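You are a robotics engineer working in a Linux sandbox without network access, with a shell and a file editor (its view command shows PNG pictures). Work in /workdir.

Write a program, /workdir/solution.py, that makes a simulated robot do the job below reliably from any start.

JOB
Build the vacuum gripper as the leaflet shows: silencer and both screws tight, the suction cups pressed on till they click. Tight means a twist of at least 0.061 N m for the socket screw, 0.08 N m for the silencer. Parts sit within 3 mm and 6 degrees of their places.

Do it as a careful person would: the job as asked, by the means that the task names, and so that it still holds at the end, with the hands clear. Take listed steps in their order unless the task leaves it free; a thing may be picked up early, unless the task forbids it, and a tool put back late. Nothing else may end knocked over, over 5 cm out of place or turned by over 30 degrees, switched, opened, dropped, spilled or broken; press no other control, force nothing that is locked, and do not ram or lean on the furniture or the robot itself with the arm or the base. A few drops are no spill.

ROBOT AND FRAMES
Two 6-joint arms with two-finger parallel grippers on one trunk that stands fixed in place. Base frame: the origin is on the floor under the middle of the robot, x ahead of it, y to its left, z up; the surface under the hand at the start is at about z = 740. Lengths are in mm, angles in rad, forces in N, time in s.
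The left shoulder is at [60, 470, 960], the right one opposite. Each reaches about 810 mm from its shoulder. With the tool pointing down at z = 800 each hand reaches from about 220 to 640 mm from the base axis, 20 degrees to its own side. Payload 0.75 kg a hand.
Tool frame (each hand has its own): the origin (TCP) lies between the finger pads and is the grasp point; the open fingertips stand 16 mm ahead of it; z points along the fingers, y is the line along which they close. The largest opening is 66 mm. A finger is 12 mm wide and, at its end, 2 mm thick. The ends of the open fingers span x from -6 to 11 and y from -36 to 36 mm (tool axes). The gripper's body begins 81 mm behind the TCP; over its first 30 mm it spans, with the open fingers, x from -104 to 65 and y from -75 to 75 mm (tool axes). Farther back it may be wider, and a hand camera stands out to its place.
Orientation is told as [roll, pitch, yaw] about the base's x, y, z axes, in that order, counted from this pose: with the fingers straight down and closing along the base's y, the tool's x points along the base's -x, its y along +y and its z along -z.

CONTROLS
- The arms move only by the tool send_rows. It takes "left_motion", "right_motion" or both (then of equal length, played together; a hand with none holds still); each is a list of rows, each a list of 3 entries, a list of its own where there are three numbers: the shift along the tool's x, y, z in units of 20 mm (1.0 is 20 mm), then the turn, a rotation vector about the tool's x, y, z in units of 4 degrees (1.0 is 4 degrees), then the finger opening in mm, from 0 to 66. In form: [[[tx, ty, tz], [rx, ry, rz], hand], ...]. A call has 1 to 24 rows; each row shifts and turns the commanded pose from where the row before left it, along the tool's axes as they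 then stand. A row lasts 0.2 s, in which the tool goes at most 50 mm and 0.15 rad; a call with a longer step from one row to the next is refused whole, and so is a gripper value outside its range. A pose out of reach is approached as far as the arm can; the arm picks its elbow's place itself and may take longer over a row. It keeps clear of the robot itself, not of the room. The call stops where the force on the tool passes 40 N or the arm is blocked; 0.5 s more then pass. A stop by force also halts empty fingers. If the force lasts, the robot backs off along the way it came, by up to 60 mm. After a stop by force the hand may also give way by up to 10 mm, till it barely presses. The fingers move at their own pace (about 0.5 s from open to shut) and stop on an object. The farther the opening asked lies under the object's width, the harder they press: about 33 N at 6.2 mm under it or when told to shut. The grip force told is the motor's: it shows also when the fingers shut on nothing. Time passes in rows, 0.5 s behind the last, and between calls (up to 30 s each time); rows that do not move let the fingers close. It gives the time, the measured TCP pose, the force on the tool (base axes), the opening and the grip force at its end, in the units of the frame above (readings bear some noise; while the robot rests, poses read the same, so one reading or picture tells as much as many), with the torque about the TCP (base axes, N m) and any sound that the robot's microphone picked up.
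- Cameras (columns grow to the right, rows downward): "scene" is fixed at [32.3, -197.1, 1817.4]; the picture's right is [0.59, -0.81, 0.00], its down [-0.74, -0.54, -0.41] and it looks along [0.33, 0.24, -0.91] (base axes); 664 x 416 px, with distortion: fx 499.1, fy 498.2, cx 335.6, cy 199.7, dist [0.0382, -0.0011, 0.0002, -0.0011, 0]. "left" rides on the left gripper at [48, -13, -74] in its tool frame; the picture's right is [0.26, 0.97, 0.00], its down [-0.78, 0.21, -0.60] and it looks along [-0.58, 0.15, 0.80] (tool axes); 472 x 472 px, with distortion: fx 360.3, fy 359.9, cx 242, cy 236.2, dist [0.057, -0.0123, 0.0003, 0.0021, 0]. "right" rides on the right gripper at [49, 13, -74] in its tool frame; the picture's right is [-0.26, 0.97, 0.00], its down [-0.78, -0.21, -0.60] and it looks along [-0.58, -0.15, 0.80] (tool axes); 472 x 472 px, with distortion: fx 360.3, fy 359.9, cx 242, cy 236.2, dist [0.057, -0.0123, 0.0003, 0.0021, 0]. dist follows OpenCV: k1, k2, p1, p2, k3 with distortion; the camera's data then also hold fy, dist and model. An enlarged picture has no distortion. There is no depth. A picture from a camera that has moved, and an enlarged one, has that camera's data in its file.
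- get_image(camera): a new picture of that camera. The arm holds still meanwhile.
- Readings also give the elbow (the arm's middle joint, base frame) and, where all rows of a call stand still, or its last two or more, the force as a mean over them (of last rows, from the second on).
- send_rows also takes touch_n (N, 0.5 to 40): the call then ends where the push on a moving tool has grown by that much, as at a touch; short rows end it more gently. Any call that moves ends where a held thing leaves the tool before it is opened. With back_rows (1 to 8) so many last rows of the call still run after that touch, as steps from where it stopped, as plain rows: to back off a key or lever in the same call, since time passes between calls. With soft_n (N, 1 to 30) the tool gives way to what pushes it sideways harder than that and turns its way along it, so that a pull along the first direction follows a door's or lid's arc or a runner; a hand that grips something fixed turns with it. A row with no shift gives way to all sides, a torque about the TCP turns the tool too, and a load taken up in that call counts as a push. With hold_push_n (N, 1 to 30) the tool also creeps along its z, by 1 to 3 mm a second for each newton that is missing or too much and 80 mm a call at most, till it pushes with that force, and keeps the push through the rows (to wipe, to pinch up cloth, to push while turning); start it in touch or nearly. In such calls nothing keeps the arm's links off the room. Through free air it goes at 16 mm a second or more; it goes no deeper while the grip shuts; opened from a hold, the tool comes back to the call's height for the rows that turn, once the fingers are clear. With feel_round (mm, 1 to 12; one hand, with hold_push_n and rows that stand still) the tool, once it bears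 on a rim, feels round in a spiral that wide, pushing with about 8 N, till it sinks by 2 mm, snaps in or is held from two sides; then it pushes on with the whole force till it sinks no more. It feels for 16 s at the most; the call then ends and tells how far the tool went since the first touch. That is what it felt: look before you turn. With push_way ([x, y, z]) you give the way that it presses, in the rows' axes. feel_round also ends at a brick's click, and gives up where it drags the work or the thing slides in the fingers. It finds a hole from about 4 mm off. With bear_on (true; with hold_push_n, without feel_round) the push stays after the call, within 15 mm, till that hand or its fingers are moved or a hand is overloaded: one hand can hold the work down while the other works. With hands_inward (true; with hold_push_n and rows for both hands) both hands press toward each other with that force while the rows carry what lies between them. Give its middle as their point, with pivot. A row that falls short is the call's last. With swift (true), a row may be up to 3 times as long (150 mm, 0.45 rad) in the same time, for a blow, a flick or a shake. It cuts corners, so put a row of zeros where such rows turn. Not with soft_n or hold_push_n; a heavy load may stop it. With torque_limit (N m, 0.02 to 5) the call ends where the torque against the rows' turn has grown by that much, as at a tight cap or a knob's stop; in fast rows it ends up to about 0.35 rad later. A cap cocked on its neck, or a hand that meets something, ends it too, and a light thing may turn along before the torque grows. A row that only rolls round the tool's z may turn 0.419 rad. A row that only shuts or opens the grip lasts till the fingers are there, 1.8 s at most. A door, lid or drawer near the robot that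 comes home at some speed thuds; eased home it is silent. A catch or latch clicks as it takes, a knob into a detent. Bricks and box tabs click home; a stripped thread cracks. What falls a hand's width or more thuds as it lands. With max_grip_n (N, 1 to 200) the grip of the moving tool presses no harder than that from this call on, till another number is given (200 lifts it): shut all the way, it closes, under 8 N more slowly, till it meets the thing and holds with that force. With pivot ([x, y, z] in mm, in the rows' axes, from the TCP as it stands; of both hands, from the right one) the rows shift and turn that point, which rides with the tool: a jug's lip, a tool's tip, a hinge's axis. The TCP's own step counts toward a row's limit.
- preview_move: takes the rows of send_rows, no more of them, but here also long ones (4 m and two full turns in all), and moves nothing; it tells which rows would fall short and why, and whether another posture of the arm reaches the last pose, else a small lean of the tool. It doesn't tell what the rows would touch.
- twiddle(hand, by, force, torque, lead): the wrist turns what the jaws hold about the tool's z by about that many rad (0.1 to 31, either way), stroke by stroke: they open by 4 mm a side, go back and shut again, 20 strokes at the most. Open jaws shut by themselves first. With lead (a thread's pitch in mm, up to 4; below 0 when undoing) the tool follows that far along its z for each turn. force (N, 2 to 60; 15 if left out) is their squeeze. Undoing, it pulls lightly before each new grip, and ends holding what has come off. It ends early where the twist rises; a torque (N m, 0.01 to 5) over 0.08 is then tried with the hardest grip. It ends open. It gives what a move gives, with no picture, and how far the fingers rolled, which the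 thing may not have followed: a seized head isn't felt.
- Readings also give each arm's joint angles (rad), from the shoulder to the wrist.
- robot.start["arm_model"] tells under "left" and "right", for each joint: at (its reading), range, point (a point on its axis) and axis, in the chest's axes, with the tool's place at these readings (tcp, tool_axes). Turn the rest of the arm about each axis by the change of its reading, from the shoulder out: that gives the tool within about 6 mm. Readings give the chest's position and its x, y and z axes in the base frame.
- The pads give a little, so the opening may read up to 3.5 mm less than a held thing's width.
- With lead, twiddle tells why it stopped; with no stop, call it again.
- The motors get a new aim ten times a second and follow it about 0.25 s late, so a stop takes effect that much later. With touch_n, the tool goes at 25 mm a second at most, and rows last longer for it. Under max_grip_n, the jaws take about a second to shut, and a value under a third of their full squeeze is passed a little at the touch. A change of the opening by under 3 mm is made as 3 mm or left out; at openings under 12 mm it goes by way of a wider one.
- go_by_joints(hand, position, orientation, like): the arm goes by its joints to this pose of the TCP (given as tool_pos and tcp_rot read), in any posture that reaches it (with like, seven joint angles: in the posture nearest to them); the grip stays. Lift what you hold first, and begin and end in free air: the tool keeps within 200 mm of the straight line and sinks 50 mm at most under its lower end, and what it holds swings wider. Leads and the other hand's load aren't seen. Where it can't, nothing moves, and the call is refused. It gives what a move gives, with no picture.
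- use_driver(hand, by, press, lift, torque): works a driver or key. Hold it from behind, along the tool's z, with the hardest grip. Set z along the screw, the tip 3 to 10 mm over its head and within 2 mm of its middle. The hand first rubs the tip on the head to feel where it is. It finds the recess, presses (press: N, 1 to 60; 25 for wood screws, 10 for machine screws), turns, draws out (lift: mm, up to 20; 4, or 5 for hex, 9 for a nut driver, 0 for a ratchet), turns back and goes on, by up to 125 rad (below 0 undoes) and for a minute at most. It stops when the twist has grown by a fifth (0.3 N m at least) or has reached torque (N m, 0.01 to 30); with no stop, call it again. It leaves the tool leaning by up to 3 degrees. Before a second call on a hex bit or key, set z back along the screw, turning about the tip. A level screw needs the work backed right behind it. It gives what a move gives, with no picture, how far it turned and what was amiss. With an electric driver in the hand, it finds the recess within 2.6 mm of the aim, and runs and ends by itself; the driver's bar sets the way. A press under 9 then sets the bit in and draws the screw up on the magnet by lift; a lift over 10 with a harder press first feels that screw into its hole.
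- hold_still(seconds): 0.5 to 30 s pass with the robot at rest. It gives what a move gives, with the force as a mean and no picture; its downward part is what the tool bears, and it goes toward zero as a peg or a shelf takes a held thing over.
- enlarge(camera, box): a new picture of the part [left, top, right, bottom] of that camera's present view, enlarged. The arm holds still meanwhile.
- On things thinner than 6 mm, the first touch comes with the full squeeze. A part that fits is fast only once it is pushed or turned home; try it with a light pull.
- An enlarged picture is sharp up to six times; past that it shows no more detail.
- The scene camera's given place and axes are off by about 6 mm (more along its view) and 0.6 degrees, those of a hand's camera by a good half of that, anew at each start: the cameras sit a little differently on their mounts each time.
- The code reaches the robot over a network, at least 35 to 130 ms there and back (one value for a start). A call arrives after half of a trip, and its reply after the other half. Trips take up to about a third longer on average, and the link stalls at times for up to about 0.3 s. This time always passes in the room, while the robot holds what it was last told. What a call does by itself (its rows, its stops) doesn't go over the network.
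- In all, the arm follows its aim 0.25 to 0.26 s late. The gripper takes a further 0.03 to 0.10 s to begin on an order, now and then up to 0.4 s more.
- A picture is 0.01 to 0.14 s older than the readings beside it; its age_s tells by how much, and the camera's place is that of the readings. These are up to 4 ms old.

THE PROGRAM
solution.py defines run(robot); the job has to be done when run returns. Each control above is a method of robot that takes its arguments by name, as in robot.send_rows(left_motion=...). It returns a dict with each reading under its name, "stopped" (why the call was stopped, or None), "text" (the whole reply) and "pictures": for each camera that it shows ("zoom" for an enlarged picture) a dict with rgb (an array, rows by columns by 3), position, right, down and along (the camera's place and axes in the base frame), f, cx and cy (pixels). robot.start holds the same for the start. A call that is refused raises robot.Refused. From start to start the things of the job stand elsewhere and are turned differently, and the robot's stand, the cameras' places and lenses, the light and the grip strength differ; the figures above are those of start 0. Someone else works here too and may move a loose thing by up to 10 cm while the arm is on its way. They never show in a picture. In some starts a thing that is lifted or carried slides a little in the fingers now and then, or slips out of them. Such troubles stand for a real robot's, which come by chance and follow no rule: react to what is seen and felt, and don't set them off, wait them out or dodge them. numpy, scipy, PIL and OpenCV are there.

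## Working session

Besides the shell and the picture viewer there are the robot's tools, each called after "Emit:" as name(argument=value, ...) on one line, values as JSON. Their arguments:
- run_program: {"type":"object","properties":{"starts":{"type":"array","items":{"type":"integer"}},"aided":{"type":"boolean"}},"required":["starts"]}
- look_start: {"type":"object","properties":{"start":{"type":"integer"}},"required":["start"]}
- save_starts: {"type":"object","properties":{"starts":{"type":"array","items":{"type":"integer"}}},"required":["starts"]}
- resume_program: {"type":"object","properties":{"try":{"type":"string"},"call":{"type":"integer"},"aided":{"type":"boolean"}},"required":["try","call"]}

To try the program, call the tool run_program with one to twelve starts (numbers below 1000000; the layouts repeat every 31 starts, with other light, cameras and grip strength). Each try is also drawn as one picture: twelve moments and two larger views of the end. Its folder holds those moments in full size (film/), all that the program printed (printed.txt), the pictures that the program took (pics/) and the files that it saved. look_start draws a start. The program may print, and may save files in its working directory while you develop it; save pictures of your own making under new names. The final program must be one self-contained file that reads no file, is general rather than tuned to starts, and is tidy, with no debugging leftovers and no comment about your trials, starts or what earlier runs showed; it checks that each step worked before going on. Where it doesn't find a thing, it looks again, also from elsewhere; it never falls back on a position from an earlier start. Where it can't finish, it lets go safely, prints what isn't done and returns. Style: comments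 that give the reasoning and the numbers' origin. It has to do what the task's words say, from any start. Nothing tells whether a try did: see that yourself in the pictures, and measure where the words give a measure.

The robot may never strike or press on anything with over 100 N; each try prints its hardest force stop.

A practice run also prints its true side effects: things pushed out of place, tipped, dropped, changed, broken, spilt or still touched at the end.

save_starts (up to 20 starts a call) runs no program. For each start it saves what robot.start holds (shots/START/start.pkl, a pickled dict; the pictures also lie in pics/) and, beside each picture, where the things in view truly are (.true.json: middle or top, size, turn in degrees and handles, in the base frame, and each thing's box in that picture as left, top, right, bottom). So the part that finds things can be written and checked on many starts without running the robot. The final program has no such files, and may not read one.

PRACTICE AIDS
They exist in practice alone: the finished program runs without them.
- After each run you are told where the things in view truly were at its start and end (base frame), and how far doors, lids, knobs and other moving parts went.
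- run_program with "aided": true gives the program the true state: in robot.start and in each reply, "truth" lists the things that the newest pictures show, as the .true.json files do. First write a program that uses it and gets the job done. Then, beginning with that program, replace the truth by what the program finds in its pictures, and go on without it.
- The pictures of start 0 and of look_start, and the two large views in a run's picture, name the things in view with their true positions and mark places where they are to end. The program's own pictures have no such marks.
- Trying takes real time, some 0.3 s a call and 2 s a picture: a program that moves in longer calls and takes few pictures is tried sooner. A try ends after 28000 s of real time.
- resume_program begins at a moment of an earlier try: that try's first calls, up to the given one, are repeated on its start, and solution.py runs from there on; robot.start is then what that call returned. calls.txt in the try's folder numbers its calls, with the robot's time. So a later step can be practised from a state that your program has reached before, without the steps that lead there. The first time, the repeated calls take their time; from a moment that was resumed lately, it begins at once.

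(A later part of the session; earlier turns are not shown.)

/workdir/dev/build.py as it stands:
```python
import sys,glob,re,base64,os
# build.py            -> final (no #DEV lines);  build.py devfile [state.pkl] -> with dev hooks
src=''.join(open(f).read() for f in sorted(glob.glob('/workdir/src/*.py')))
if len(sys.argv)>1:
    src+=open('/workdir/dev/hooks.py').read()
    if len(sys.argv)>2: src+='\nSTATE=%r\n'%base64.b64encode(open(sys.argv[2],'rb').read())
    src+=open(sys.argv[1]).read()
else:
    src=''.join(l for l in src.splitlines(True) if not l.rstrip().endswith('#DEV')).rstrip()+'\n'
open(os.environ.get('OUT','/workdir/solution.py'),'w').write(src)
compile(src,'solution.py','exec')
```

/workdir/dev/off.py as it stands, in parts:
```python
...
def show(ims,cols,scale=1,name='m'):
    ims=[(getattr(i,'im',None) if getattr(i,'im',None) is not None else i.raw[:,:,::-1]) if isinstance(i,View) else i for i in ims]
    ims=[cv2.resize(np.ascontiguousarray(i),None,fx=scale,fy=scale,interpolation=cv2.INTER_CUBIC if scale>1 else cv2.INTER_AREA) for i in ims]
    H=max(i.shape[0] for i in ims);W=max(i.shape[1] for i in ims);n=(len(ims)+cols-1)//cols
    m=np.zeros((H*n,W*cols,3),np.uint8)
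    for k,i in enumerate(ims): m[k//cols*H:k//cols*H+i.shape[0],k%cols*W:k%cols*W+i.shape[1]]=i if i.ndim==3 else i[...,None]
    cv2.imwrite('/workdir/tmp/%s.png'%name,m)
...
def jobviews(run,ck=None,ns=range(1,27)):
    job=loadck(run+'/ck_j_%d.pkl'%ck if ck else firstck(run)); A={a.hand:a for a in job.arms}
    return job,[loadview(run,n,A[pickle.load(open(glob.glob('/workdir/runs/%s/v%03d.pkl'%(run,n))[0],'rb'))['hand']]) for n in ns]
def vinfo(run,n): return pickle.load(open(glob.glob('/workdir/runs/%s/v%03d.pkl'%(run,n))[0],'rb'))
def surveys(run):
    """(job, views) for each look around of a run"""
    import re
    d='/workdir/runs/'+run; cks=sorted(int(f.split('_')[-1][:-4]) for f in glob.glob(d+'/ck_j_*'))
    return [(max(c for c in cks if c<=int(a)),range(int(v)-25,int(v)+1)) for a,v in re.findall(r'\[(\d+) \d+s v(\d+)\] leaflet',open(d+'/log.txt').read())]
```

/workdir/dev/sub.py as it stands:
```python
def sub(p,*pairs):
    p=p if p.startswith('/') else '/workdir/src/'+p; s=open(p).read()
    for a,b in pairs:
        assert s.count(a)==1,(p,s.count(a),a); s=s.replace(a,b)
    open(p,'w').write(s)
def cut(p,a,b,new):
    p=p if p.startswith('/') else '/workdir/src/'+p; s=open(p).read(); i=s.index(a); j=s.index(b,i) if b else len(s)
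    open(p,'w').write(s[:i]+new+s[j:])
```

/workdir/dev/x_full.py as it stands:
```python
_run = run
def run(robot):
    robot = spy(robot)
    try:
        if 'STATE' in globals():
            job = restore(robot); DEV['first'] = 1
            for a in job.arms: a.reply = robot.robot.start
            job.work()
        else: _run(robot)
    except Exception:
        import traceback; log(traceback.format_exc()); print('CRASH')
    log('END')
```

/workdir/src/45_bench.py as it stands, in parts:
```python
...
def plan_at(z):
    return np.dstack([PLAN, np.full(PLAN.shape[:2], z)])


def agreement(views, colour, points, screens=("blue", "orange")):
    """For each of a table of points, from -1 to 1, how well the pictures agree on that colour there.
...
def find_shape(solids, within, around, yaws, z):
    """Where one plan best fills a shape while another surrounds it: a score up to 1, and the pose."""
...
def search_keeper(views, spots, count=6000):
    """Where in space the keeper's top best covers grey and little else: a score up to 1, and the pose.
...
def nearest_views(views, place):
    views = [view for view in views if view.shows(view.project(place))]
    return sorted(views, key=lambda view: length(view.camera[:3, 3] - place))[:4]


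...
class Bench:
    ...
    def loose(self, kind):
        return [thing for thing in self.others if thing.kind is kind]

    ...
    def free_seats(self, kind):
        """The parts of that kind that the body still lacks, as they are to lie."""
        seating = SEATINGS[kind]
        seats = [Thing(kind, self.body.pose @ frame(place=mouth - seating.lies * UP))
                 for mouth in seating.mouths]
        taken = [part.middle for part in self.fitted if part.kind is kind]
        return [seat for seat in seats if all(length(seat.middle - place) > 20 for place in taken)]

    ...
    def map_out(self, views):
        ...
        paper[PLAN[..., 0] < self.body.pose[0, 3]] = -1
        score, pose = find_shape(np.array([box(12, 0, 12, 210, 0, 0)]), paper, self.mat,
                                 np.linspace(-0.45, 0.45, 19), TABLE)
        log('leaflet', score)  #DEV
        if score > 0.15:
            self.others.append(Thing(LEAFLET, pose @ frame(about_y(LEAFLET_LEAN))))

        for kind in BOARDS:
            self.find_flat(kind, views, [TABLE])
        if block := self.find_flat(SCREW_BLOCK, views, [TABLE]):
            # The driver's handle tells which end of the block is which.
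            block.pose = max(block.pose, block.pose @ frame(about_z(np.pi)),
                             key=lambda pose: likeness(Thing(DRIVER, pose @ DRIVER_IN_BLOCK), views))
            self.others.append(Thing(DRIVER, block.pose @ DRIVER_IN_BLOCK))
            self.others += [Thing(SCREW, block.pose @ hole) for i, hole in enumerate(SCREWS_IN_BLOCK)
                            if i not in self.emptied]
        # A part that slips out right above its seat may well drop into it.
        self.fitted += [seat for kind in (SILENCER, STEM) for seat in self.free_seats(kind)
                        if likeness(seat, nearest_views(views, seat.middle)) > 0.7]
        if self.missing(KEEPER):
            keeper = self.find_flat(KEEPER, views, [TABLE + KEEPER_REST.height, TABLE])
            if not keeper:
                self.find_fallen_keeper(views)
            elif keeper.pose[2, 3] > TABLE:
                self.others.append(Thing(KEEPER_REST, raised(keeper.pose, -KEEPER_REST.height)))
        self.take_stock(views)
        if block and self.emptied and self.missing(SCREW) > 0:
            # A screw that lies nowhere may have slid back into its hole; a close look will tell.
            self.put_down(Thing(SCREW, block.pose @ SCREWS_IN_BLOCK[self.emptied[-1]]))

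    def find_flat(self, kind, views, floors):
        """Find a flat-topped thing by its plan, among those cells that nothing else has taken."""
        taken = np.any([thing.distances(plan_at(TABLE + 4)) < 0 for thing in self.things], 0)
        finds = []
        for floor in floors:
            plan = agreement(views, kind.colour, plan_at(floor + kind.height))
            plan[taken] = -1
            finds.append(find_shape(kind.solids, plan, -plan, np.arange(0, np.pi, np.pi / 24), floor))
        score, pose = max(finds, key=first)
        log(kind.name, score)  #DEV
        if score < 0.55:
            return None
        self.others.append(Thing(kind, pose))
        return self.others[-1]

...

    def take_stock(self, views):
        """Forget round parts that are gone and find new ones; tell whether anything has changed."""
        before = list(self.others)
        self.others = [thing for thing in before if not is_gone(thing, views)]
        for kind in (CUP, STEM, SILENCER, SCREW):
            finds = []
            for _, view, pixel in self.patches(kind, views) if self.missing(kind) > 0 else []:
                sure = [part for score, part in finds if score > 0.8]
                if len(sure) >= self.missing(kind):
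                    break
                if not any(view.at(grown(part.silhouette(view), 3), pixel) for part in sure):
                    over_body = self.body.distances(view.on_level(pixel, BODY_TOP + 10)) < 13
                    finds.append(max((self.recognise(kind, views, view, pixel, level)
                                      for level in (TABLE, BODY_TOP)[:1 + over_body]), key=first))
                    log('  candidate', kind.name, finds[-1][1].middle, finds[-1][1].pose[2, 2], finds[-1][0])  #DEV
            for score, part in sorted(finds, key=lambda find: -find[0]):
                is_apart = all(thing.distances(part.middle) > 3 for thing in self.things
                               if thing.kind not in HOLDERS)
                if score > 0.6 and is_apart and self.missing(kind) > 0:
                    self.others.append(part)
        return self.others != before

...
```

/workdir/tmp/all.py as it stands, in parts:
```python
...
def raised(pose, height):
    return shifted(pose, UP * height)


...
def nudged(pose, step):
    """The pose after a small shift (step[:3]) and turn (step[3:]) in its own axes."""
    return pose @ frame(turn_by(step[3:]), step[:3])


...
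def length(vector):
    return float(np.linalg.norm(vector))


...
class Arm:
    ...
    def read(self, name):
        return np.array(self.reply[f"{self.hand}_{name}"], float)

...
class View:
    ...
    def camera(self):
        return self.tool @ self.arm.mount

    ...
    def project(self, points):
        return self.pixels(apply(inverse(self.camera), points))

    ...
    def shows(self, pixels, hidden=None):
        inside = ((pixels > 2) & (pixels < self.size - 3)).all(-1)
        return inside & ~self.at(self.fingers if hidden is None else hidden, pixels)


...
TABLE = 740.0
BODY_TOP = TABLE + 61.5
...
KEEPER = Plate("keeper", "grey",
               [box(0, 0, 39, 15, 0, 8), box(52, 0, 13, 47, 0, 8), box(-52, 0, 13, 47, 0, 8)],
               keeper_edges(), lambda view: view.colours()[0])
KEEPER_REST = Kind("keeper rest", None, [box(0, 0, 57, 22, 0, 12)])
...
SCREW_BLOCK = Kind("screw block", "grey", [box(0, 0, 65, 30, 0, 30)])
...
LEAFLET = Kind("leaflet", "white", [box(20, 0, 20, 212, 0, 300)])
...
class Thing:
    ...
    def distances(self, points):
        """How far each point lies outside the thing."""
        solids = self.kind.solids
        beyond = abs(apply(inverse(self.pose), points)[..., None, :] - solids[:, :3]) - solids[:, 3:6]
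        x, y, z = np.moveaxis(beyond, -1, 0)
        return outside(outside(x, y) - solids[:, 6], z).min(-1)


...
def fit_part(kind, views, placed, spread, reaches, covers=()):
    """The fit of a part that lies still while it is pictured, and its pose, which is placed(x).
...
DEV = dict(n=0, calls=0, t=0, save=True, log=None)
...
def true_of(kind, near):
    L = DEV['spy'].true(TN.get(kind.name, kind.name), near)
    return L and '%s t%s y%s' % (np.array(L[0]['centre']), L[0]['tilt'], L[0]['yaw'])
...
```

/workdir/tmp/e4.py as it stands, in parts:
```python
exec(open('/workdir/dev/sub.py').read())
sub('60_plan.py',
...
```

View /workdir/tmp/m.png

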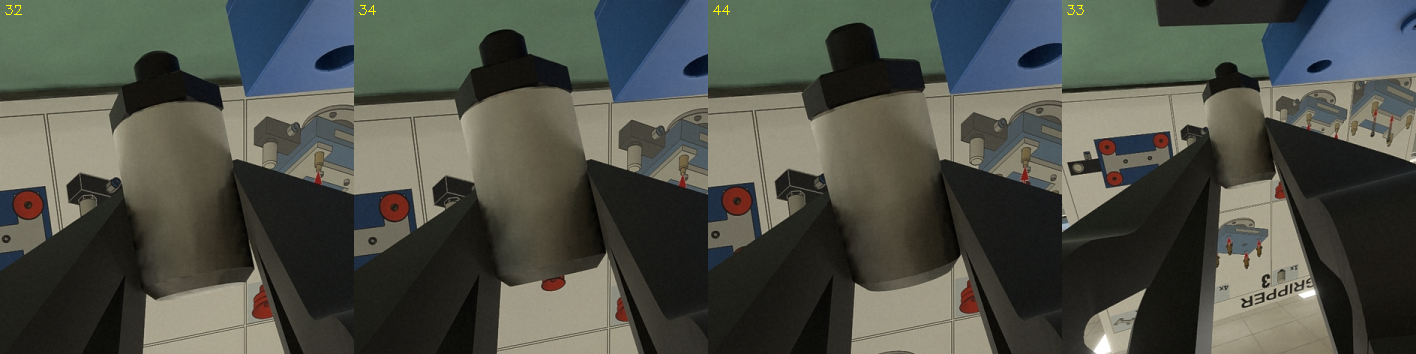

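```bash
cd /workdir; cat > tmp/e.py <<'E'
exec(open('/workdir/dev/sub.py').read())
cut('45_bench.py','    def find_flat(','    def take_stock(','''    def find_flat(self, kind, views):
        """Find a flat-topped thing by its plan, among those cells that nothing else has taken."""
        plan = agreement(views, kind.colour, plan_at(TABLE + kind.height))
        plan[np.any([thing.distances(plan_at(TABLE + 4)) < 0 for thing in self.things], 0)] = -1
        score, pose = find_shape(kind.solids, plan, -plan, np.arange(0, np.pi, np.pi / 24), TABLE)
        log(kind.name, score)  #DEV
        if score < 0.55:
            return None
        self.others.append(Thing(kind, pose))
        return self.others[-1]

    def find_keeper(self, views):
        """It lies level on its rest; after a slip it may lean on anything, or be in its seat."""
        spots = np.concatenate([plan_at(z)[::3, ::3] for z in np.arange(TABLE + 8, BODY_TOP + 60, 8)])
        spots = spots[agreement(views, KEEPER.colour, spots, screens=()) > 0.3]
        for thing in self.loose(SCREW_BLOCK) + self.loose(LEAFLET):
            spots = spots[thing.distances(spots) > 25]
        spots = [spot for spot in spots if cv2.pointPolygonTest(self.border, spot[:2], False) > 0]
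        score, start = search_keeper(views, spots) if spots else (0, None)
        log('keeper', len(spots), score)  #DEV
        if score < 0.67:  # the screw block, which is grey as well, gets up to 0.6
            return
        _, pose = fit_part(KEEPER, nearest_views(views, start[:3, 3]), lambda x: nudged(start, x),
                           (5, 5, 5, 0.1, 0.1, 0.1), (8, 5, 3, 1.5), self.things)
        keeper, seat = Thing(KEEPER, pose), self.free_seats(KEEPER)[0]
        log('  at', keeper.middle, pose[:3, 2], true_of(KEEPER, keeper.middle))  #DEV
        if seat.distances(keeper.points).max() < 3.5:
            self.fitted.append(seat)
            return
        self.others.append(keeper)
        if pose[2, 2] > 0.999 and abs(pose[2, 3] - TABLE - KEEPER_REST.height) < 4:
            self.others.append(Thing(KEEPER_REST, raised(pose, TABLE - pose[2, 3])))

''')
cut('45_bench.py','            keeper = self.find_flat(KEEPER','        self.take_stock(views)\n        if block','            self.find_keeper(views)\n')
sub('45_bench.py',('self.find_flat(kind, views, [TABLE])','self.find_flat(kind, views)'),('self.find_flat(SCREW_BLOCK, views, [TABLE])','self.find_flat(SCREW_BLOCK, views)'))
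E
python3 tmp/e.py; cat > dev/tkeeper.py <<'E'
# tkeeper.py k pattern: find_keeper on every recorded survey (k = 0/1 half)
exec(open('/workdir/dev/off.py').read())
trace_fit=lambda *a:None
S=[]
def log(*a):
    if a[0]=='keeper': S[:]=a[1:]
for d in sorted(glob.glob('/workdir/runs/%s/log.txt'%sys.argv[2]))[int(sys.argv[1])::2]:
    run=d.split('/')[-2]; last=None
    for ck,ns in surveys(run):
        later=[c for c in (int(f.split('_')[-1][:-4]) for f in glob.glob('/workdir/runs/%s/ck_j_*'%run))]
        job,V=jobviews(run,ck,ns); b=job.bench
        if not b.free_seats(KEEPER): break
        T=[t for n in ns for t in vinfo(run,n)['truth'] or [] if t['name']=='keeper']; old=b.loose(KEEPER)
        if T and T[-1]['centre']==last: continue
        last=T and T[-1]['centre']
        b.others=[t for t in b.others if t.kind not in (KEEPER,KEEPER_REST)]; b.find_keeper(V); k=b.loose(KEEPER)
        ref=np.array(T[-1]['centre']) if T else old[0].middle if old else 0
        print(run,ns[-1],S[0],'%.2f'%S[1],(k[0].middle-ref).round(1) if k else 'SEATED' if not b.free_seats(KEEPER) else 'NONE',k and '%.1f'%np.degrees(np.arccos(k[0].pose[2,2])),T and T[-1]['tilt'],len(b.loose(KEEPER_REST)),flush=True)
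E
OMP_NUM_THREADS=1 python3 dev/tkeeper.py 0 '034*' > tmp/a.txt & OMP_NUM_THREADS=1 python3 dev/tkeeper.py 1 '034*'; wait; cat tmp/a.txt
```

```text
034_start129 26 14281 0.95 [-2.1 -2.9 -0.8] 0.8 0 1
034_start129 110 11420 0.93 [-3.2 -2.3 -1. ] 0.0 0 1
034_start129 138 11062 0.81 [-3.6 -2.  -0.2] 0.2 180 0
034_start129 166 10622 0.81 [-3.9 -2.6 -0.3] 0.5 180 0
034_start129 194 12217 0.89 [-3.7 -2.6 -0.6] 0.2 180 0
034_start134 26 15730 0.96 [ 1.7  0.8 -1.3] 0.4 0 1
034_start134 114 11396 0.96 [ 1.6  1.2 -2.1] 0.4 0 1
034_start134 142 11609 0.96 [ 2.   0.5 -1.8] 0.4 0 1
034_start134 170 19852 0.82 [ 2.6  1.4 -0.2] 0.2 0 0
034_start134 226 10820 0.80 [ 3.   0.6 -1. ] 0.1 0 0
034_start136 26 19980 0.90 [-1.6  0.1  0. ] 0.2 0 1
034_start138 26 15162 0.93 [ 5.1 -3.8 -0.6] 0.1 0 1
034_start138 113 13309 0.91 [ 5.5 -4.  -0.3] 6.1 6 0
034_start138 141 14150 0.93 [ 5.2 -3.5 -1.2] 8.1 8 0
034_start138 169 19736 0.91 [ 4.8 -4.2 -0.4] 0.2 0 0
034_start138 197 13270 0.91 [ 5.4 -3.9 -1. ] 0.3 0 0
034_start138 225 13073 0.91 [ 5.2 -4.3 -1. ] 0.2 0 0
034_start140 26 12608 0.93 [ 0.2  5.3 -0.9] 0.2 0 1
034_start140 113 8426 0.94 [ 2.   5.9 -1.6] 0.2 0 1
034_start140 141 10114 0.94 [ 2.6  5.7 -1.6] 0.2 0 1
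034_start140 169 15488 0.93 [ 1.   4.9 -0.6] 0.4 0 1
034_start185 26 11990 0.92 [ 6.9  2.5 -5.5] 1.2 0 0
034_start125 26 9189 0.95 [ 3.6 -2.1 -1.4] 0.3 0 1
034_start130 26 25997 0.90 [ 4.5 -3.9 -0.6] 0.3 0 1
034_start130 83 27074 0.80 [ 2.8 -2.6 -0.6] 39.0 39 0
034_start130 111 19499 0.85 [ 2.6 -2.8  0.2] 32.7 33 0
034_start130 167 27691 0.83 [ 3.6 -2.9 -0.9] 6.9 7 0
034_start135 26 17669 0.94 [-0.1  1.  -0.9] 0.1 0 1
034_start135 110 10491 0.91 [ 0.2  0.8 -0.4] 10.3 11 0
034_start135 166 20293 0.90 [ 0.5  0.6 -0.6] 9.0 9 0
034_start135 194 10674 0.91 [ 0.5  1.1 -0.1] 9.6 10 0
034_start137 26 20121 0.94 [ 0.6 -5.4 -0.9] 0.0 0 1
034_start137 110 18066 0.92 [-1.1 -5.1 -0.8] 5.2 5 0
034_start137 138 19937 0.91 [-0.8 -5.1 -0.7] 4.1 4 0
034_start137 166 22573 0.81 [-1.3 -4.9  0.6] 37.5 37 0
034_start139 26 11259 0.93 [ 9.4 -3.6 -1. ] 0.0 0 1
034_start139 110 9305 0.91 [ 8.8 -4.2 -0.5] 0.2 0 1
034_start139 138 10144 0.90 [ 8.5 -4.2 -0.5] 6.7 7 0
034_start139 166 12002 0.90 [ 9.3 -2.9 -1.3] 6.6 7 0
034_start139 222 9688 0.90 [ 8.6 -3.6 -0.4] 6.7 7 0
034_start154 26 12604 0.92 [ 9.   1.9 -7.3] 1.3 0 0
```

```bash
cd /workdir; cat > tmp/t50.py <<'E'
exec(open('/workdir/dev/off.py').read())
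for run in ('034_start154','034_start185'):
    job,V=jobviews(run,*surveys(run)[0]); b=job.bench; k=b.loose(KEEPER)[0]; print(k.middle)
    W=[v for v in V if v.shows(v.project(k.points)).any()]
    print([(v.n,round(length(v.camera[:3,3]-k.middle)),round(v.shows(v.project(k.points)).mean(),1).item()) for v in W],[v.n for v in nearest_views(V,k.middle)])
    for U in (nearest_views(V,k.middle),W,[v for v in W if length(v.camera[:3,3]-k.middle)<600]):
      for dz in (0,-5):
        st=raised(k.pose,dz); f,p=fit_part(KEEPER,U,lambda x:nudged(st,x),(5,5,5,.1,.1,.1),(8,5,3,1.5),[t for t in b.things if t.kind not in (KEEPER,KEEPER_REST)]); print(len(U),p[:3,3]-k.pose[:3,3],f.count,f.share,np.sqrt(np.diag(f.covariance))[:3])
show(W[:8],4,0.6)
E
OMP_NUM_THREADS=1 python3 tmp/t50.py
```

```text
[598. 372. 756.]
[(2, 468, 0.3), (4, 369, 0.4), (5, 418, 0.7), (6, 493, 0.5), (7, 514, 0.8), (9, 752, 1.0), (11, 653, 0.2), (19, 453, 0.2), (20, 447, 0.0), (22, 680, 1.0), (23, 595, 1.0), (24, 611, 0.3), (25, 623, 0.6), (26, 599, 1.0)] [5, 2, 6, 7]
4 [ 5.08 -0.21 -7.36] 309 0.41420911528150134 [0.06 0.17 0.21]
4 [ 5.15 -0.22 -7.45] 310 0.4149933065595716 [0.06 0.17 0.21]
14 [ 0.4  -0.73 -1.16] 1629 0.673418768085986 [0.05 0.03 0.03]
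14 [ 0.49 -0.61 -1.27] 1525 0.6561962134251291 [0.05 0.03 0.03]
9 [ 0.64 -0.38 -1.53] 768 0.49293966623876767 [0.05 0.04 0.04]
9 [ 0.67 -0.36 -1.59] 735 0.4877239548772396 [0.05 0.04 0.04]
[596. 372. 756.]
[(2, 460, 0.3), (4, 367, 0.4), (5, 414, 0.7), (6, 487, 0.6), (7, 507, 0.8), (9, 750, 1.0), (11, 651, 0.2), (19, 451, 0.2), (20, 448, 0.0), (22, 680, 1.0), (23, 596, 1.0), (24, 609, 0.3), (25, 622, 0.6), (26, 604, 1.0)] [5, 2, 6, 7]
4 [ 4.97  0.45 -5.54] 317 0.41009055627425617 [0.05 0.16 0.2 ]
4 [ 4.98  0.46 -5.58] 319 0.4126778783958603 [0.05 0.16 0.2 ]
14 [ 2.2  -0.24 -1.17] 1654 0.6773136773136773 [0.05 0.03 0.03]
14 [ 2.26 -0.14 -1.25] 1576 0.6703530412590387 [0.05 0.03 0.03]
8 [ 2.47  0.22 -1.59] 584 0.4672 [0.05 0.04 0.05]
8 [ 2.48  0.23 -1.63] 539 0.44471947194719474 [0.05 0.05 0.05]
```

```bash
cd /workdir && cat src/45_bench.py && cat tmp/t50.py && cat dev/tkeeper.py
```

```text
# ---------------------------------------------------------------------------------------------
# What lies where
# ---------------------------------------------------------------------------------------------


class Seating:
    """How a kind of part goes on the body.

    mouths are where its foot first meets the seats, in the body's axes. It is let go at one depth
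    below that and then lies at another; forces are the pushes to try in turn where it sticks.
    """

    def __init__(self, mouths, release, lies, forces):
        self.mouths, self.release, self.lies, self.forces = np.array(mouths), release, lies, forces


SEATINGS = {  # in the leaflet's order
    SILENCER: Seating([PORT], 3.5, 3.5, [3, 6]),
    STEM: Seating(STEM_HOLES, 16, 16, [3, 8, 14]),
    KEEPER: Seating([36 * UP], 33, 33, [3, 8]),  # over the stems' tips, down on the bosses
    SCREW: Seating(SCREW_HOLES + 8 * UP, 22, 28, [2, 5]),
    CUP: Seating(STEM_HOLES + 36 * UP, 8, 8, [3, 10, 17, 23, 28]),
}
CELL = 2.0  # the plan of the bench has cells of this size
PLAN = np.stack(np.meshgrid(np.arange(150, 860, CELL), np.arange(-700, 700, CELL), indexing="ij"), -1)


def plan_at(z):
    return np.dstack([PLAN, np.full(PLAN.shape[:2], z)])


def agreement(views, colour, points, screens=("blue", "orange")):
    """For each of a table of points, from -1 to 1, how well the pictures agree on that colour there.

    Tall things in front, in the colours of screens, tell nothing; near pictures count more.
    """
    votes, weights = 0.0, 1e-3
    for view in views:
        in_camera = apply(inverse(view.camera), points)
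        telling = ~np.any([view.fingers] + [view.masks[screen] for screen in screens], 0)
        vote = cv2.remap(np.float32(telling * (2 * view.masks[colour] - 1)),
                         np.float32(view.pixels(in_camera)), None, cv2.INTER_NEAREST)
        weight = abs(vote) * (in_camera[..., 2] > 50) * (300**2 / (in_camera**2).sum(-1)) ** 2
        votes, weights = votes + vote * weight, weights + weight
    return np.float32(votes / weights)


def footprint(solids, yaw, grow=0.0):
    """A mask, in cells of the plan, of some boxes turned by yaw."""
    half = int((np.linalg.norm(abs(solids[:, :2]) + solids[:, 3:5], axis=1).max() + 16) / CELL)
    cells = CELL * np.moveaxis(np.mgrid[-half:half + 1, -half:half + 1], 0, -1) @ about_z(yaw)[:2, :2]
    beyond = (abs(cells[..., None, :] - solids[:, :2]) - solids[:, 3:5]).max(-1).min(-1)
    return np.float32(np.clip(0.5 + (grow - beyond) / CELL, 0, 1))


def find_shape(solids, within, around, yaws, z):
    """Where one plan best fills a shape while another surrounds it: a score up to 1, and the pose."""
    def best_at(yaw):
        shape = footprint(solids, yaw)
        rim = footprint(solids, yaw, 10) - shape
        score = (cv2.filter2D(within, -1, shape / shape.sum(), borderType=cv2.BORDER_CONSTANT)
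                 + cv2.filter2D(around, -1, rim / rim.sum(), borderType=cv2.BORDER_CONSTANT)) / 2
        return score.max(), yaw, score.argmax()

    rough = max(map(best_at, yaws))[1]
    score, yaw, cell = max(map(best_at, rough + (yaws[1] - yaws[0]) * np.linspace(-0.6, 0.6, 9)))
    return score, frame(about_z(yaw), (*PLAN.reshape(-1, 2)[cell], z))


def search_keeper(views, spots, count=6000):
    """Where in space the keeper's top best covers grey and little else: a score up to 1, and the pose.

    The search begins with random poses through some spots, and varies the best ones ever less.
    """
    probes = np.array(lattice((-80, 80), (-62, 62), (7, 7), 11))[::2]  # its top, and 15 mm around it
    inside = Thing(KEEPER, frame()).distances(probes) < 0
    weights = np.where(inside, 0.5 / inside.sum(), -0.5 / (~inside).sum())
    chance = np.random.default_rng()
    turns = Rotation.from_euler("zxz", chance.uniform(0, (2 * np.pi, 1.2, 2 * np.pi), (count, 3)))
    places = chance.choice(spots, count) - turns.apply(chance.choice(probes[inside], count))
    for step in np.geomspace(14, 1, 14):
        points = places[:, None] + probes @ turns.inv().as_matrix()
        scores = agreement(views, KEEPER.colour, points, screens=()) @ weights
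        best = np.repeat(np.argsort(-scores)[:100], 15)
        pose = frame(turns[best[0]].as_matrix(), places[best[0]])
        shifts, swings = chance.normal(0, step, (2, len(best), 3)) * chance.random((len(best), 1))
        turns, places = turns[best] * Rotation.from_rotvec(swings / 50), places[best] + shifts
    return scores.max(), pose


def nearest_views(views, place):
    views = [view for view in views if view.shows(view.project(place))]
    return sorted(views, key=lambda view: length(view.camera[:3, 3] - place))[:4]


def likeness(part, views):
    """How well a part's silhouette covers a patch of its colour, from 0 to 1.

    Bare ground in its place counts against it; any other colour may be something in front of it.
    """
    hits = total = 0.0
    for view in views:
        shape, colour = part.silhouette(view), view.masks[part.kind.colour]
        if (shape & ~view.fingers).any():
            ground = (view.masks["mat"] | view.masks["wood"]) & ~grown(colour, 1)  # edges are blurred
            beside = grown(shape, np.sqrt(shape.sum()) / 5) & ~shape
            hit, bare, stray = (mask.sum() / shape.sum() for mask in
                                (shape & colour, shape & ground, beside & colour))
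            hits, total = hits + hit, total + hit + bare + stray + 0.2 * (1 - hit - bare)
    return hits / max(total, 1e-6)


def is_gone(thing, views):
    """Whether bare mat now shows where a round part was."""
    if isinstance(thing.kind, Turned):
        for view in views:
            if view.shows(view.project(thing.middle)):
                shape = thing.silhouette(view)
                if (shape & view.masks["mat"]).sum() > 0.6 * shape.sum() > 60:
                    return True
    return False


class Bench:
    def __init__(self, body):
        self.body = Thing(BODY, body)
        self.fitted = []    # the parts on the body
        self.others = []    # loose parts, their holders and the leaflet
        self.mat = None     # the plan of where the bare mat was seen
        self.border = None  # a polygon just inside the mat's edge
        self.emptied = []   # the holes of the screw block that have no screw, the latest one last
        self.waiting = []   # a screw that stands in the body only until it is taken up anew
        self.doubted = []   # places where a close look did not show the part that was expected

    @property
    def things(self):
        return [self.body] + self.fitted + self.others

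    def besides(self, part):
        """Everything but the part at that place."""
        return [thing for thing in self.things
                if thing.kind is not part.kind or length(thing.middle - part.middle) > 5]

    def loose(self, kind):
        return [thing for thing in self.others if thing.kind is kind]

    def missing(self, kind):
        return len(SEATINGS[kind].mouths) - sum(thing.kind is kind for thing in self.things)

    def free_seats(self, kind):
        """The parts of that kind that the body still lacks, as they are to lie."""
        seating = SEATINGS[kind]
        seats = [Thing(kind, self.body.pose @ frame(place=mouth - seating.lies * UP))
                 for mouth in seating.mouths]
        taken = [part.middle for part in self.fitted if part.kind is kind]
        return [seat for seat in seats if all(length(seat.middle - place) > 20 for place in taken)]

    def hole_in_block(self, part):
        return [i for block in self.loose(SCREW_BLOCK) for i, hole in enumerate(SCREWS_IN_BLOCK)
                if length((block.pose @ hole - part.pose)[:3, 3]) < 15]

    def forget(self, part):
        self.others.remove(part)
        self.waiting = [thing for thing in self.waiting if thing is not part]
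        self.emptied += self.hole_in_block(part)

    def put_down(self, part):
        self.others.append(part)
        self.waiting += [part] * bool(self.body.distances(part.pose[:3, 3]) < 0)
        self.emptied = [hole for hole in self.emptied if hole not in self.hole_in_block(part)]

    def floor_at(self, place, level):
        """The height of whatever a part at this place could stand on, from some level up."""
        heights = np.arange(level + 0.25, level + 32, 0.5)
        column = np.c_[np.tile(place[:2], (len(heights), 1)), heights]
        holders = [thing for thing in self.things if thing.kind in HOLDERS + [KEEPER]]
        inside = np.any([thing.distances(column) < 0 for thing in holders] + [heights < 0], 0)
        return heights[inside].max(initial=level - 0.25) + 0.25

    def map_out(self, views):
        """Find everything but the fitted parts afresh, in pictures that cover the bench."""
        self.others, self.mat = list(self.waiting), agreement(views, "mat", plan_at(TABLE))
        bare = cv2.erode(np.uint8(self.mat > 0.5), np.ones((15, 15), np.uint8)) > 0
        self.border = cv2.convexHull(np.float32(PLAN[bare]))

        # The leaflet's lower edge is a long strip of paper, with the mat in front and at its ends.
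        paper = agreement(views, "white", plan_at(TABLE))
        paper[PLAN[..., 0] < self.body.pose[0, 3]] = -1
        score, pose = find_shape(np.array([box(12, 0, 12, 210, 0, 0)]), paper, self.mat,
                                 np.linspace(-0.45, 0.45, 19), TABLE)
        log('leaflet', score)  #DEV
        if score > 0.15:
            self.others.append(Thing(LEAFLET, pose @ frame(about_y(LEAFLET_LEAN))))

        for kind in BOARDS:
            self.find_flat(kind, views)
        if block := self.find_flat(SCREW_BLOCK, views):
            # The driver's handle tells which end of the block is which.
            block.pose = max(block.pose, block.pose @ frame(about_z(np.pi)),
                             key=lambda pose: likeness(Thing(DRIVER, pose @ DRIVER_IN_BLOCK), views))
            self.others.append(Thing(DRIVER, block.pose @ DRIVER_IN_BLOCK))
            self.others += [Thing(SCREW, block.pose @ hole) for i, hole in enumerate(SCREWS_IN_BLOCK)
                            if i not in self.emptied]
        # A part that slips out right above its seat may well drop into it.
        self.fitted += [seat for kind in (SILENCER, STEM) for seat in self.free_seats(kind)
                        if likeness(seat, nearest_views(views, seat.middle)) > 0.7]
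        if self.missing(KEEPER):
            self.find_keeper(views)
        self.take_stock(views)
        if block and self.emptied and self.missing(SCREW) > 0:
            # A screw that lies nowhere may have slid back into its hole; a close look will tell.
            self.put_down(Thing(SCREW, block.pose @ SCREWS_IN_BLOCK[self.emptied[-1]]))

    def find_flat(self, kind, views):
        """Find a flat-topped thing by its plan, among those cells that nothing else has taken."""
        plan = agreement(views, kind.colour, plan_at(TABLE + kind.height))
        plan[np.any([thing.distances(plan_at(TABLE + 4)) < 0 for thing in self.things], 0)] = -1
        score, pose = find_shape(kind.solids, plan, -plan, np.arange(0, np.pi, np.pi / 24), TABLE)
        log(kind.name, score)  #DEV
        if score < 0.55:
            return None
        self.others.append(Thing(kind, pose))
        return self.others[-1]

    def find_keeper(self, views):
        """It lies level on its rest; after a slip it may lean on anything, or be in its seat."""
        spots = np.concatenate([plan_at(z)[::3, ::3] for z in np.arange(TABLE + 8, BODY_TOP + 60, 8)])
        spots = spots[agreement(views, KEEPER.colour, spots, screens=()) > 0.3]
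        for thing in self.loose(SCREW_BLOCK) + self.loose(LEAFLET):
            spots = spots[thing.distances(spots) > 25]
        spots = [spot for spot in spots if cv2.pointPolygonTest(self.border, spot[:2], False) > 0]
        score, start = search_keeper(views, spots) if spots else (0, None)
        log('keeper', len(spots), score)  #DEV
        if score < 0.67:  # the screw block, which is grey as well, gets up to 0.6
            return
        _, pose = fit_part(KEEPER, nearest_views(views, start[:3, 3]), lambda x: nudged(start, x),
                           (5, 5, 5, 0.1, 0.1, 0.1), (8, 5, 3, 1.5), self.things)
        keeper, seat = Thing(KEEPER, pose), self.free_seats(KEEPER)[0]
        log('  at', keeper.middle, pose[:3, 2], true_of(KEEPER, keeper.middle))  #DEV
        if seat.distances(keeper.points).max() < 3.5:
            self.fitted.append(seat)
            return
        self.others.append(keeper)
        if pose[2, 2] > 0.999 and abs(pose[2, 3] - TABLE - KEEPER_REST.height) < 4:
            self.others.append(Thing(KEEPER_REST, raised(pose, TABLE - pose[2, 3])))

    def take_stock(self, views):
        """Forget round parts that are gone and find new ones; tell whether anything has changed."""
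        before = list(self.others)
        self.others = [thing for thing in before if not is_gone(thing, views)]
        for kind in (CUP, STEM, SILENCER, SCREW):
            finds = []
            for _, view, pixel in self.patches(kind, views) if self.missing(kind) > 0 else []:
                sure = [part for score, part in finds if score > 0.8]
                if len(sure) >= self.missing(kind):
                    break
                if not any(view.at(grown(part.silhouette(view), 3), pixel) for part in sure):
                    over_body = self.body.distances(view.on_level(pixel, BODY_TOP + 10)) < 13
                    finds.append(max((self.recognise(kind, views, view, pixel, level)
                                      for level in (TABLE, BODY_TOP)[:1 + over_body]), key=first))
                    log('  candidate', kind.name, finds[-1][1].middle, finds[-1][1].pose[2, 2], finds[-1][0])  #DEV
            for score, part in sorted(finds, key=lambda find: -find[0]):
                is_apart = all(thing.distances(part.middle) > 3 for thing in self.things
                               if thing.kind not in HOLDERS)
                if score > 0.6 and is_apart and self.missing(kind) > 0:
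                    self.others.append(part)
        return self.others != before

    def patches(self, kind, views):
        """The middles of patches of a part's colour and size that no known thing accounts for."""
        found = []
        side_area = 2 * (2 * kind.solids[:, 5] * kind.solids[:, 6]).sum()
        for view in views:
            mask = view.masks[kind.colour].copy()
            for thing in self.things:
                if thing.kind is kind or thing.kind in (LEAFLET, KEEPER, SCREW_BLOCK, DRIVER):
                    mask &= ~grown(thing.silhouette(view), 4)
            mask = cv2.morphologyEx(np.uint8(mask), cv2.MORPH_OPEN, np.ones((3, 3), np.uint8))
            _, _, stats, middles = cv2.connectedComponentsWithStats(mask)
            for size, pixel in zip(stats[1:, cv2.CC_STAT_AREA], middles[1:]):
                place = view.on_level(pixel, TABLE + 15)
                distance = length(place - view.camera[:3, 3])
                on_mat = cv2.pointPolygonTest(self.border, (place[0], place[1]), True) > -35
                area = size * (distance / view.f) ** 2
                if on_mat and distance < 600 and 0.2 < area / side_area < 2.5:
                    found.append((distance, view, pixel))
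        return sorted(found, key=first)

    def recognise(self, kind, views, view, pixel, level):
        """Try each way in which a part can rest at a pixel of one view: the best score and part."""
        place = view.on_level(pixel, level + 15)
        views = nearest_views(views, place) or [view]
        finds = []
        for tilt in kind.rests:
            parts = []
            for yaw in np.arange(0, 2 * np.pi, np.pi / 8) if np.sin(tilt) > 0.5 else [0]:
                part = Thing(kind, kind.resting(tilt, yaw, place, level))
                for _ in range(2):
                    middle = view.on_level(pixel, part.middle[2])
                    part.pose = kind.resting(tilt, yaw, middle, self.floor_at(middle, level))
                parts.append(part)
            for part in sorted(parts, key=lambda part: -likeness(part, [view]))[:3]:
                fit = fit_resting(part, views, (8, 5, 3, 1.5))
                finds.append((likeness(part, views) * min(0.6 + fit.share, 1), part))
        return max(finds, key=first)


exec(open('/workdir/dev/off.py').read())
for run in ('034_start154','034_start185'):
    job,V=jobviews(run,*surveys(run)[0]); b=job.bench; k=b.loose(KEEPER)[0]; print(k.middle)
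    W=[v for v in V if v.shows(v.project(k.points)).any()]
    print([(v.n,round(length(v.camera[:3,3]-k.middle)),round(v.shows(v.project(k.points)).mean(),1).item()) for v in W],[v.n for v in nearest_views(V,k.middle)])
    for U in (nearest_views(V,k.middle),W,[v for v in W if length(v.camera[:3,3]-k.middle)<600]):
      for dz in (0,-5):
        st=raised(k.pose,dz); f,p=fit_part(KEEPER,U,lambda x:nudged(st,x),(5,5,5,.1,.1,.1),(8,5,3,1.5),[t for t in b.things if t.kind not in (KEEPER,KEEPER_REST)]); print(len(U),p[:3,3]-k.pose[:3,3],f.count,f.share,np.sqrt(np.diag(f.covariance))[:3])
show(W[:8],4,0.6)
# tkeeper.py k pattern: find_keeper on every recorded survey (k = 0/1 half)
exec(open('/workdir/dev/off.py').read())
trace_fit=lambda *a:None
S=[]
def log(*a):
    if a[0]=='keeper': S[:]=a[1:]
for d in sorted(glob.glob('/workdir/runs/%s/log.txt'%sys.argv[2]))[int(sys.argv[1])::2]:
    run=d.split('/')[-2]; last=None
    for ck,ns in surveys(run):
        later=[c for c in (int(f.split('_')[-1][:-4]) for f in glob.glob('/workdir/runs/%s/ck_j_*'%run))]
        job,V=jobviews(run,ck,ns); b=job.bench
        if not b.free_seats(KEEPER): break
        T=[t for n in ns for t in vinfo(run,n)['truth'] or [] if t['name']=='keeper']; old=b.loose(KEEPER)
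        if T and T[-1]['centre']==last: continue
        last=T and T[-1]['centre']
        b.others=[t for t in b.others if t.kind not in (KEEPER,KEEPER_REST)]; b.find_keeper(V); k=b.loose(KEEPER)
        ref=np.array(T[-1]['centre']) if T else old[0].middle if old else 0
        print(run,ns[-1],S[0],'%.2f'%S[1],(k[0].middle-ref).round(1) if k else 'SEATED' if not b.free_seats(KEEPER) else 'NONE',k and '%.1f'%np.degrees(np.arccos(k[0].pose[2,2])),T and T[-1]['tilt'],len(b.loose(KEEPER_REST)),flush=True)
```

```bash
cd /workdir && python3 - <<'E'
exec(open('/workdir/dev/sub.py').read())
sub('45_bench.py',("""        _, pose = fit_part(KEEPER, nearest_views(views, start[:3, 3]), lambda x: nudged(start, x),
                           (5, 5, 5, 0.1, 0.1, 0.1), (8, 5, 3, 1.5), self.things)
""","""        views = [view for view in views if view.shows(view.project(Thing(KEEPER, start).points)).any()]
        _, pose = fit_part(KEEPER, views, lambda x: nudged(start, x), (5, 5, 5, 0.1, 0.1, 0.1),
                           (8, 5, 3, 1.5), self.things)
"""))
E
python3 dev/build.py dev/x_full.py; cat dev/off.py | head -30
export OMP_NUM_THREADS=1
(timeout 550 python3 dev/tkeeper.py 0 '034*' > tmp/k0.txt 2>&1 &) ; timeout 550 python3 dev/tkeeper.py 1 '034*' > tmp/k1.txt 2>&1; sleep 10; cat tmp/k0.txt tmp/k1.txt
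```

```text
# offline helpers: exec the sources with hooks, load saved views
import sys,glob,os,types
_src=''.join(open(f).read() for f in sorted(glob.glob('/workdir/src/*.py')))+open('/workdir/dev/hooks.py').read()
open('/workdir/tmp/all.py','w').write(_src)
exec(compile(_src,'/workdir/tmp/all.py','exec'))
DEV['save']=False
def loadview(run,n,arm=None):
    d=pickle.load(open(glob.glob('/workdir/runs/%s/v%03d.pkl'%(run,n))[0],'rb'))
    a=Arm.__new__(Arm) if arm is None else arm
    if arm is None: a.hand=d['hand'];a.offsets=d['offsets'];a.mount=d['mount'];a.given_mount=d['given'];a.white_balance=d['wb']
    v=View.__new__(View); v.arm=a; v.reading=d['reading']; v.opening=d['opening']; v.raw=d['raw']; v.f=d['f']; v.centre=d['centre']
    v.size=np.array(v.raw.shape[1::-1]); v.n=n
    v.fingers=v.filled([v.pixels(apply(inverse(a.mount),finger_corners(v.opening,s))) for s in (1,-1)])
    return v
def show(ims,cols,scale=1,name='m'):
    ims=[(getattr(i,'im',None) if getattr(i,'im',None) is not None else i.raw[:,:,::-1]) if isinstance(i,View) else i for i in ims]
    ims=[cv2.resize(np.ascontiguousarray(i),None,fx=scale,fy=scale,interpolation=cv2.INTER_CUBIC if scale>1 else cv2.INTER_AREA) for i in ims]
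    H=max(i.shape[0] for i in ims);W=max(i.shape[1] for i in ims);n=(len(ims)+cols-1)//cols
    m=np.zeros((H*n,W*cols,3),np.uint8)
    for k,i in enumerate(ims): m[k//cols*H:k//cols*H+i.shape[0],k%cols*W:k%cols*W+i.shape[1]]=i if i.ndim==3 else i[...,None]
    cv2.imwrite('/workdir/tmp/%s.png'%name,m)
def loadck(path):
    class R: start={'pictures':{}}; Refused=Exception
    s=spy(R()); return restore(s,open(glob.glob('/workdir/runs/'+path)[0],'rb').read())
def loadrun(run):
    c=loadck(run+'/ck_cal*'); T,ns=pickle.load(open(glob.glob('/workdir/runs/%s/truth.pkl'%run)[0],'rb'))
    A={a.hand:a for a in c.arms}; V={}
    for f in sorted(glob.glob('/workdir/runs/%s/v*.pkl'%run)):
        n=int(f[-7:-4]); V[n]=loadview(run,n,A[pickle.load(open(f,'rb'))['hand']])
    return c,T,ns,V
034_start125 26 9189 0.95 [ 3.3 -2.1 -1.1] 0.4 0 1
034_start130 26 25997 0.90 [ 4.7 -4.  -0.6] 0.2 0 1
034_start130 83 27074 0.79 [ 3.3 -3.3 -0.4] 39.0 39 0
034_start130 111 19499 0.85 [ 3.  -2.9  0. ] 32.7 33 0
034_start130 167 27691 0.83 [ 3.9 -3.1 -1. ] 6.9 7 0
034_start135 26 17669 0.94 [-0.2  0.9 -0.7] 0.1 0 1
034_start135 110 10491 0.91 [ 0.1  0.6 -0.5] 10.4 11 0
034_start135 166 20293 0.90 [ 0.6  0.4 -0.7] 9.2 9 0
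034_start135 194 10674 0.91 [ 0.8  0.8 -0.6] 9.8 10 0
034_start137 26 20121 0.95 [ 0.5 -5.3 -0.6] 0.0 0 1
034_start137 110 18066 0.92 [-0.9 -5.3 -1. ] 5.1 5 0
034_start137 138 19937 0.91 [-0.6 -5.1 -0.8] 4.1 4 0
034_start137 166 22573 0.82 [-1.2 -5.3  0. ] 37.5 37 0
034_start139 26 11259 0.93 [ 9.8 -2.9 -1.8] 0.4 0 1
034_start139 110 9305 0.91 [ 9.5 -4.  -1.3] 0.3 0 1
034_start139 138 10144 0.90 [ 8.8 -3.9 -0.9] 6.7 7 0
034_start139 166 12002 0.91 [ 9.3 -3.2 -1.4] 6.8 7 0
034_start139 222 9688 0.90 [ 9.1 -3.8 -1.2] 6.7 7 0
034_start154 26 12604 0.92 [ 4.4  1.3 -1.2] 0.1 0 1
034_start129 26 14281 0.95 [-3.  -3.  -0.4] 0.2 0 1
034_start129 110 11420 0.93 [-3.1 -2.6 -0.6] 0.2 0 1
034_start129 138 11062 0.81 [-3.3 -1.8 -0.6] 0.2 180 0
034_start129 166 10622 0.81 [-3.4 -2.1 -0.9] 0.4 180 0
034_start129 194 12217 0.89 [-3.8 -2.4 -0.4] 0.0 180 0
034_start134 26 15730 0.96 [ 1.8  0.9 -0.8] 0.2 0 1
034_start134 114 11396 0.96 [ 1.6  1.4 -1.2] 0.1 0 1
034_start134 142 11609 0.96 [ 2.   0.7 -1.1] 0.1 0 1
034_start134 170 19852 0.82 [ 2.6  1.4 -0.7] 0.1 0 0
034_start134 226 10820 0.80 [ 2.8  0.5 -0.9] 0.1 0 0
034_start136 26 19980 0.90 [-1.3  0.2 -0.5] 0.2 0 1
034_start138 26 15162 0.93 [ 4.9 -4.  -0.3] 0.1 0 1
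034_start138 113 13309 0.91 [ 5.5 -4.2 -0.6] 5.9 6 0
034_start138 141 14150 0.93 [ 5.  -4.  -0.9] 8.1 8 0
034_start138 169 19736 0.91 [ 5.1 -4.2 -0.6] 0.0 0 0
034_start138 197 13270 0.91 [ 5.4 -4.2 -0.8] 0.0 0 0
034_start138 225 13073 0.91 [ 5.2 -4.4 -1. ] 0.0 0 0
034_start140 26 12608 0.93 [ 2.   5.5 -0.9] 0.2 0 1
034_start140 113 8426 0.94 [ 2.1  5.2 -1.2] 0.2 0 1
034_start140 141 10114 0.94 [ 2.7  5.5 -1.4] 0.2 0 1
034_start140 169 15488 0.93 [ 1.6  5.2 -1. ] 0.2 0 1
034_start185 26 11990 0.92 [ 4.3  1.9 -1.3] 0.3 0 1
```

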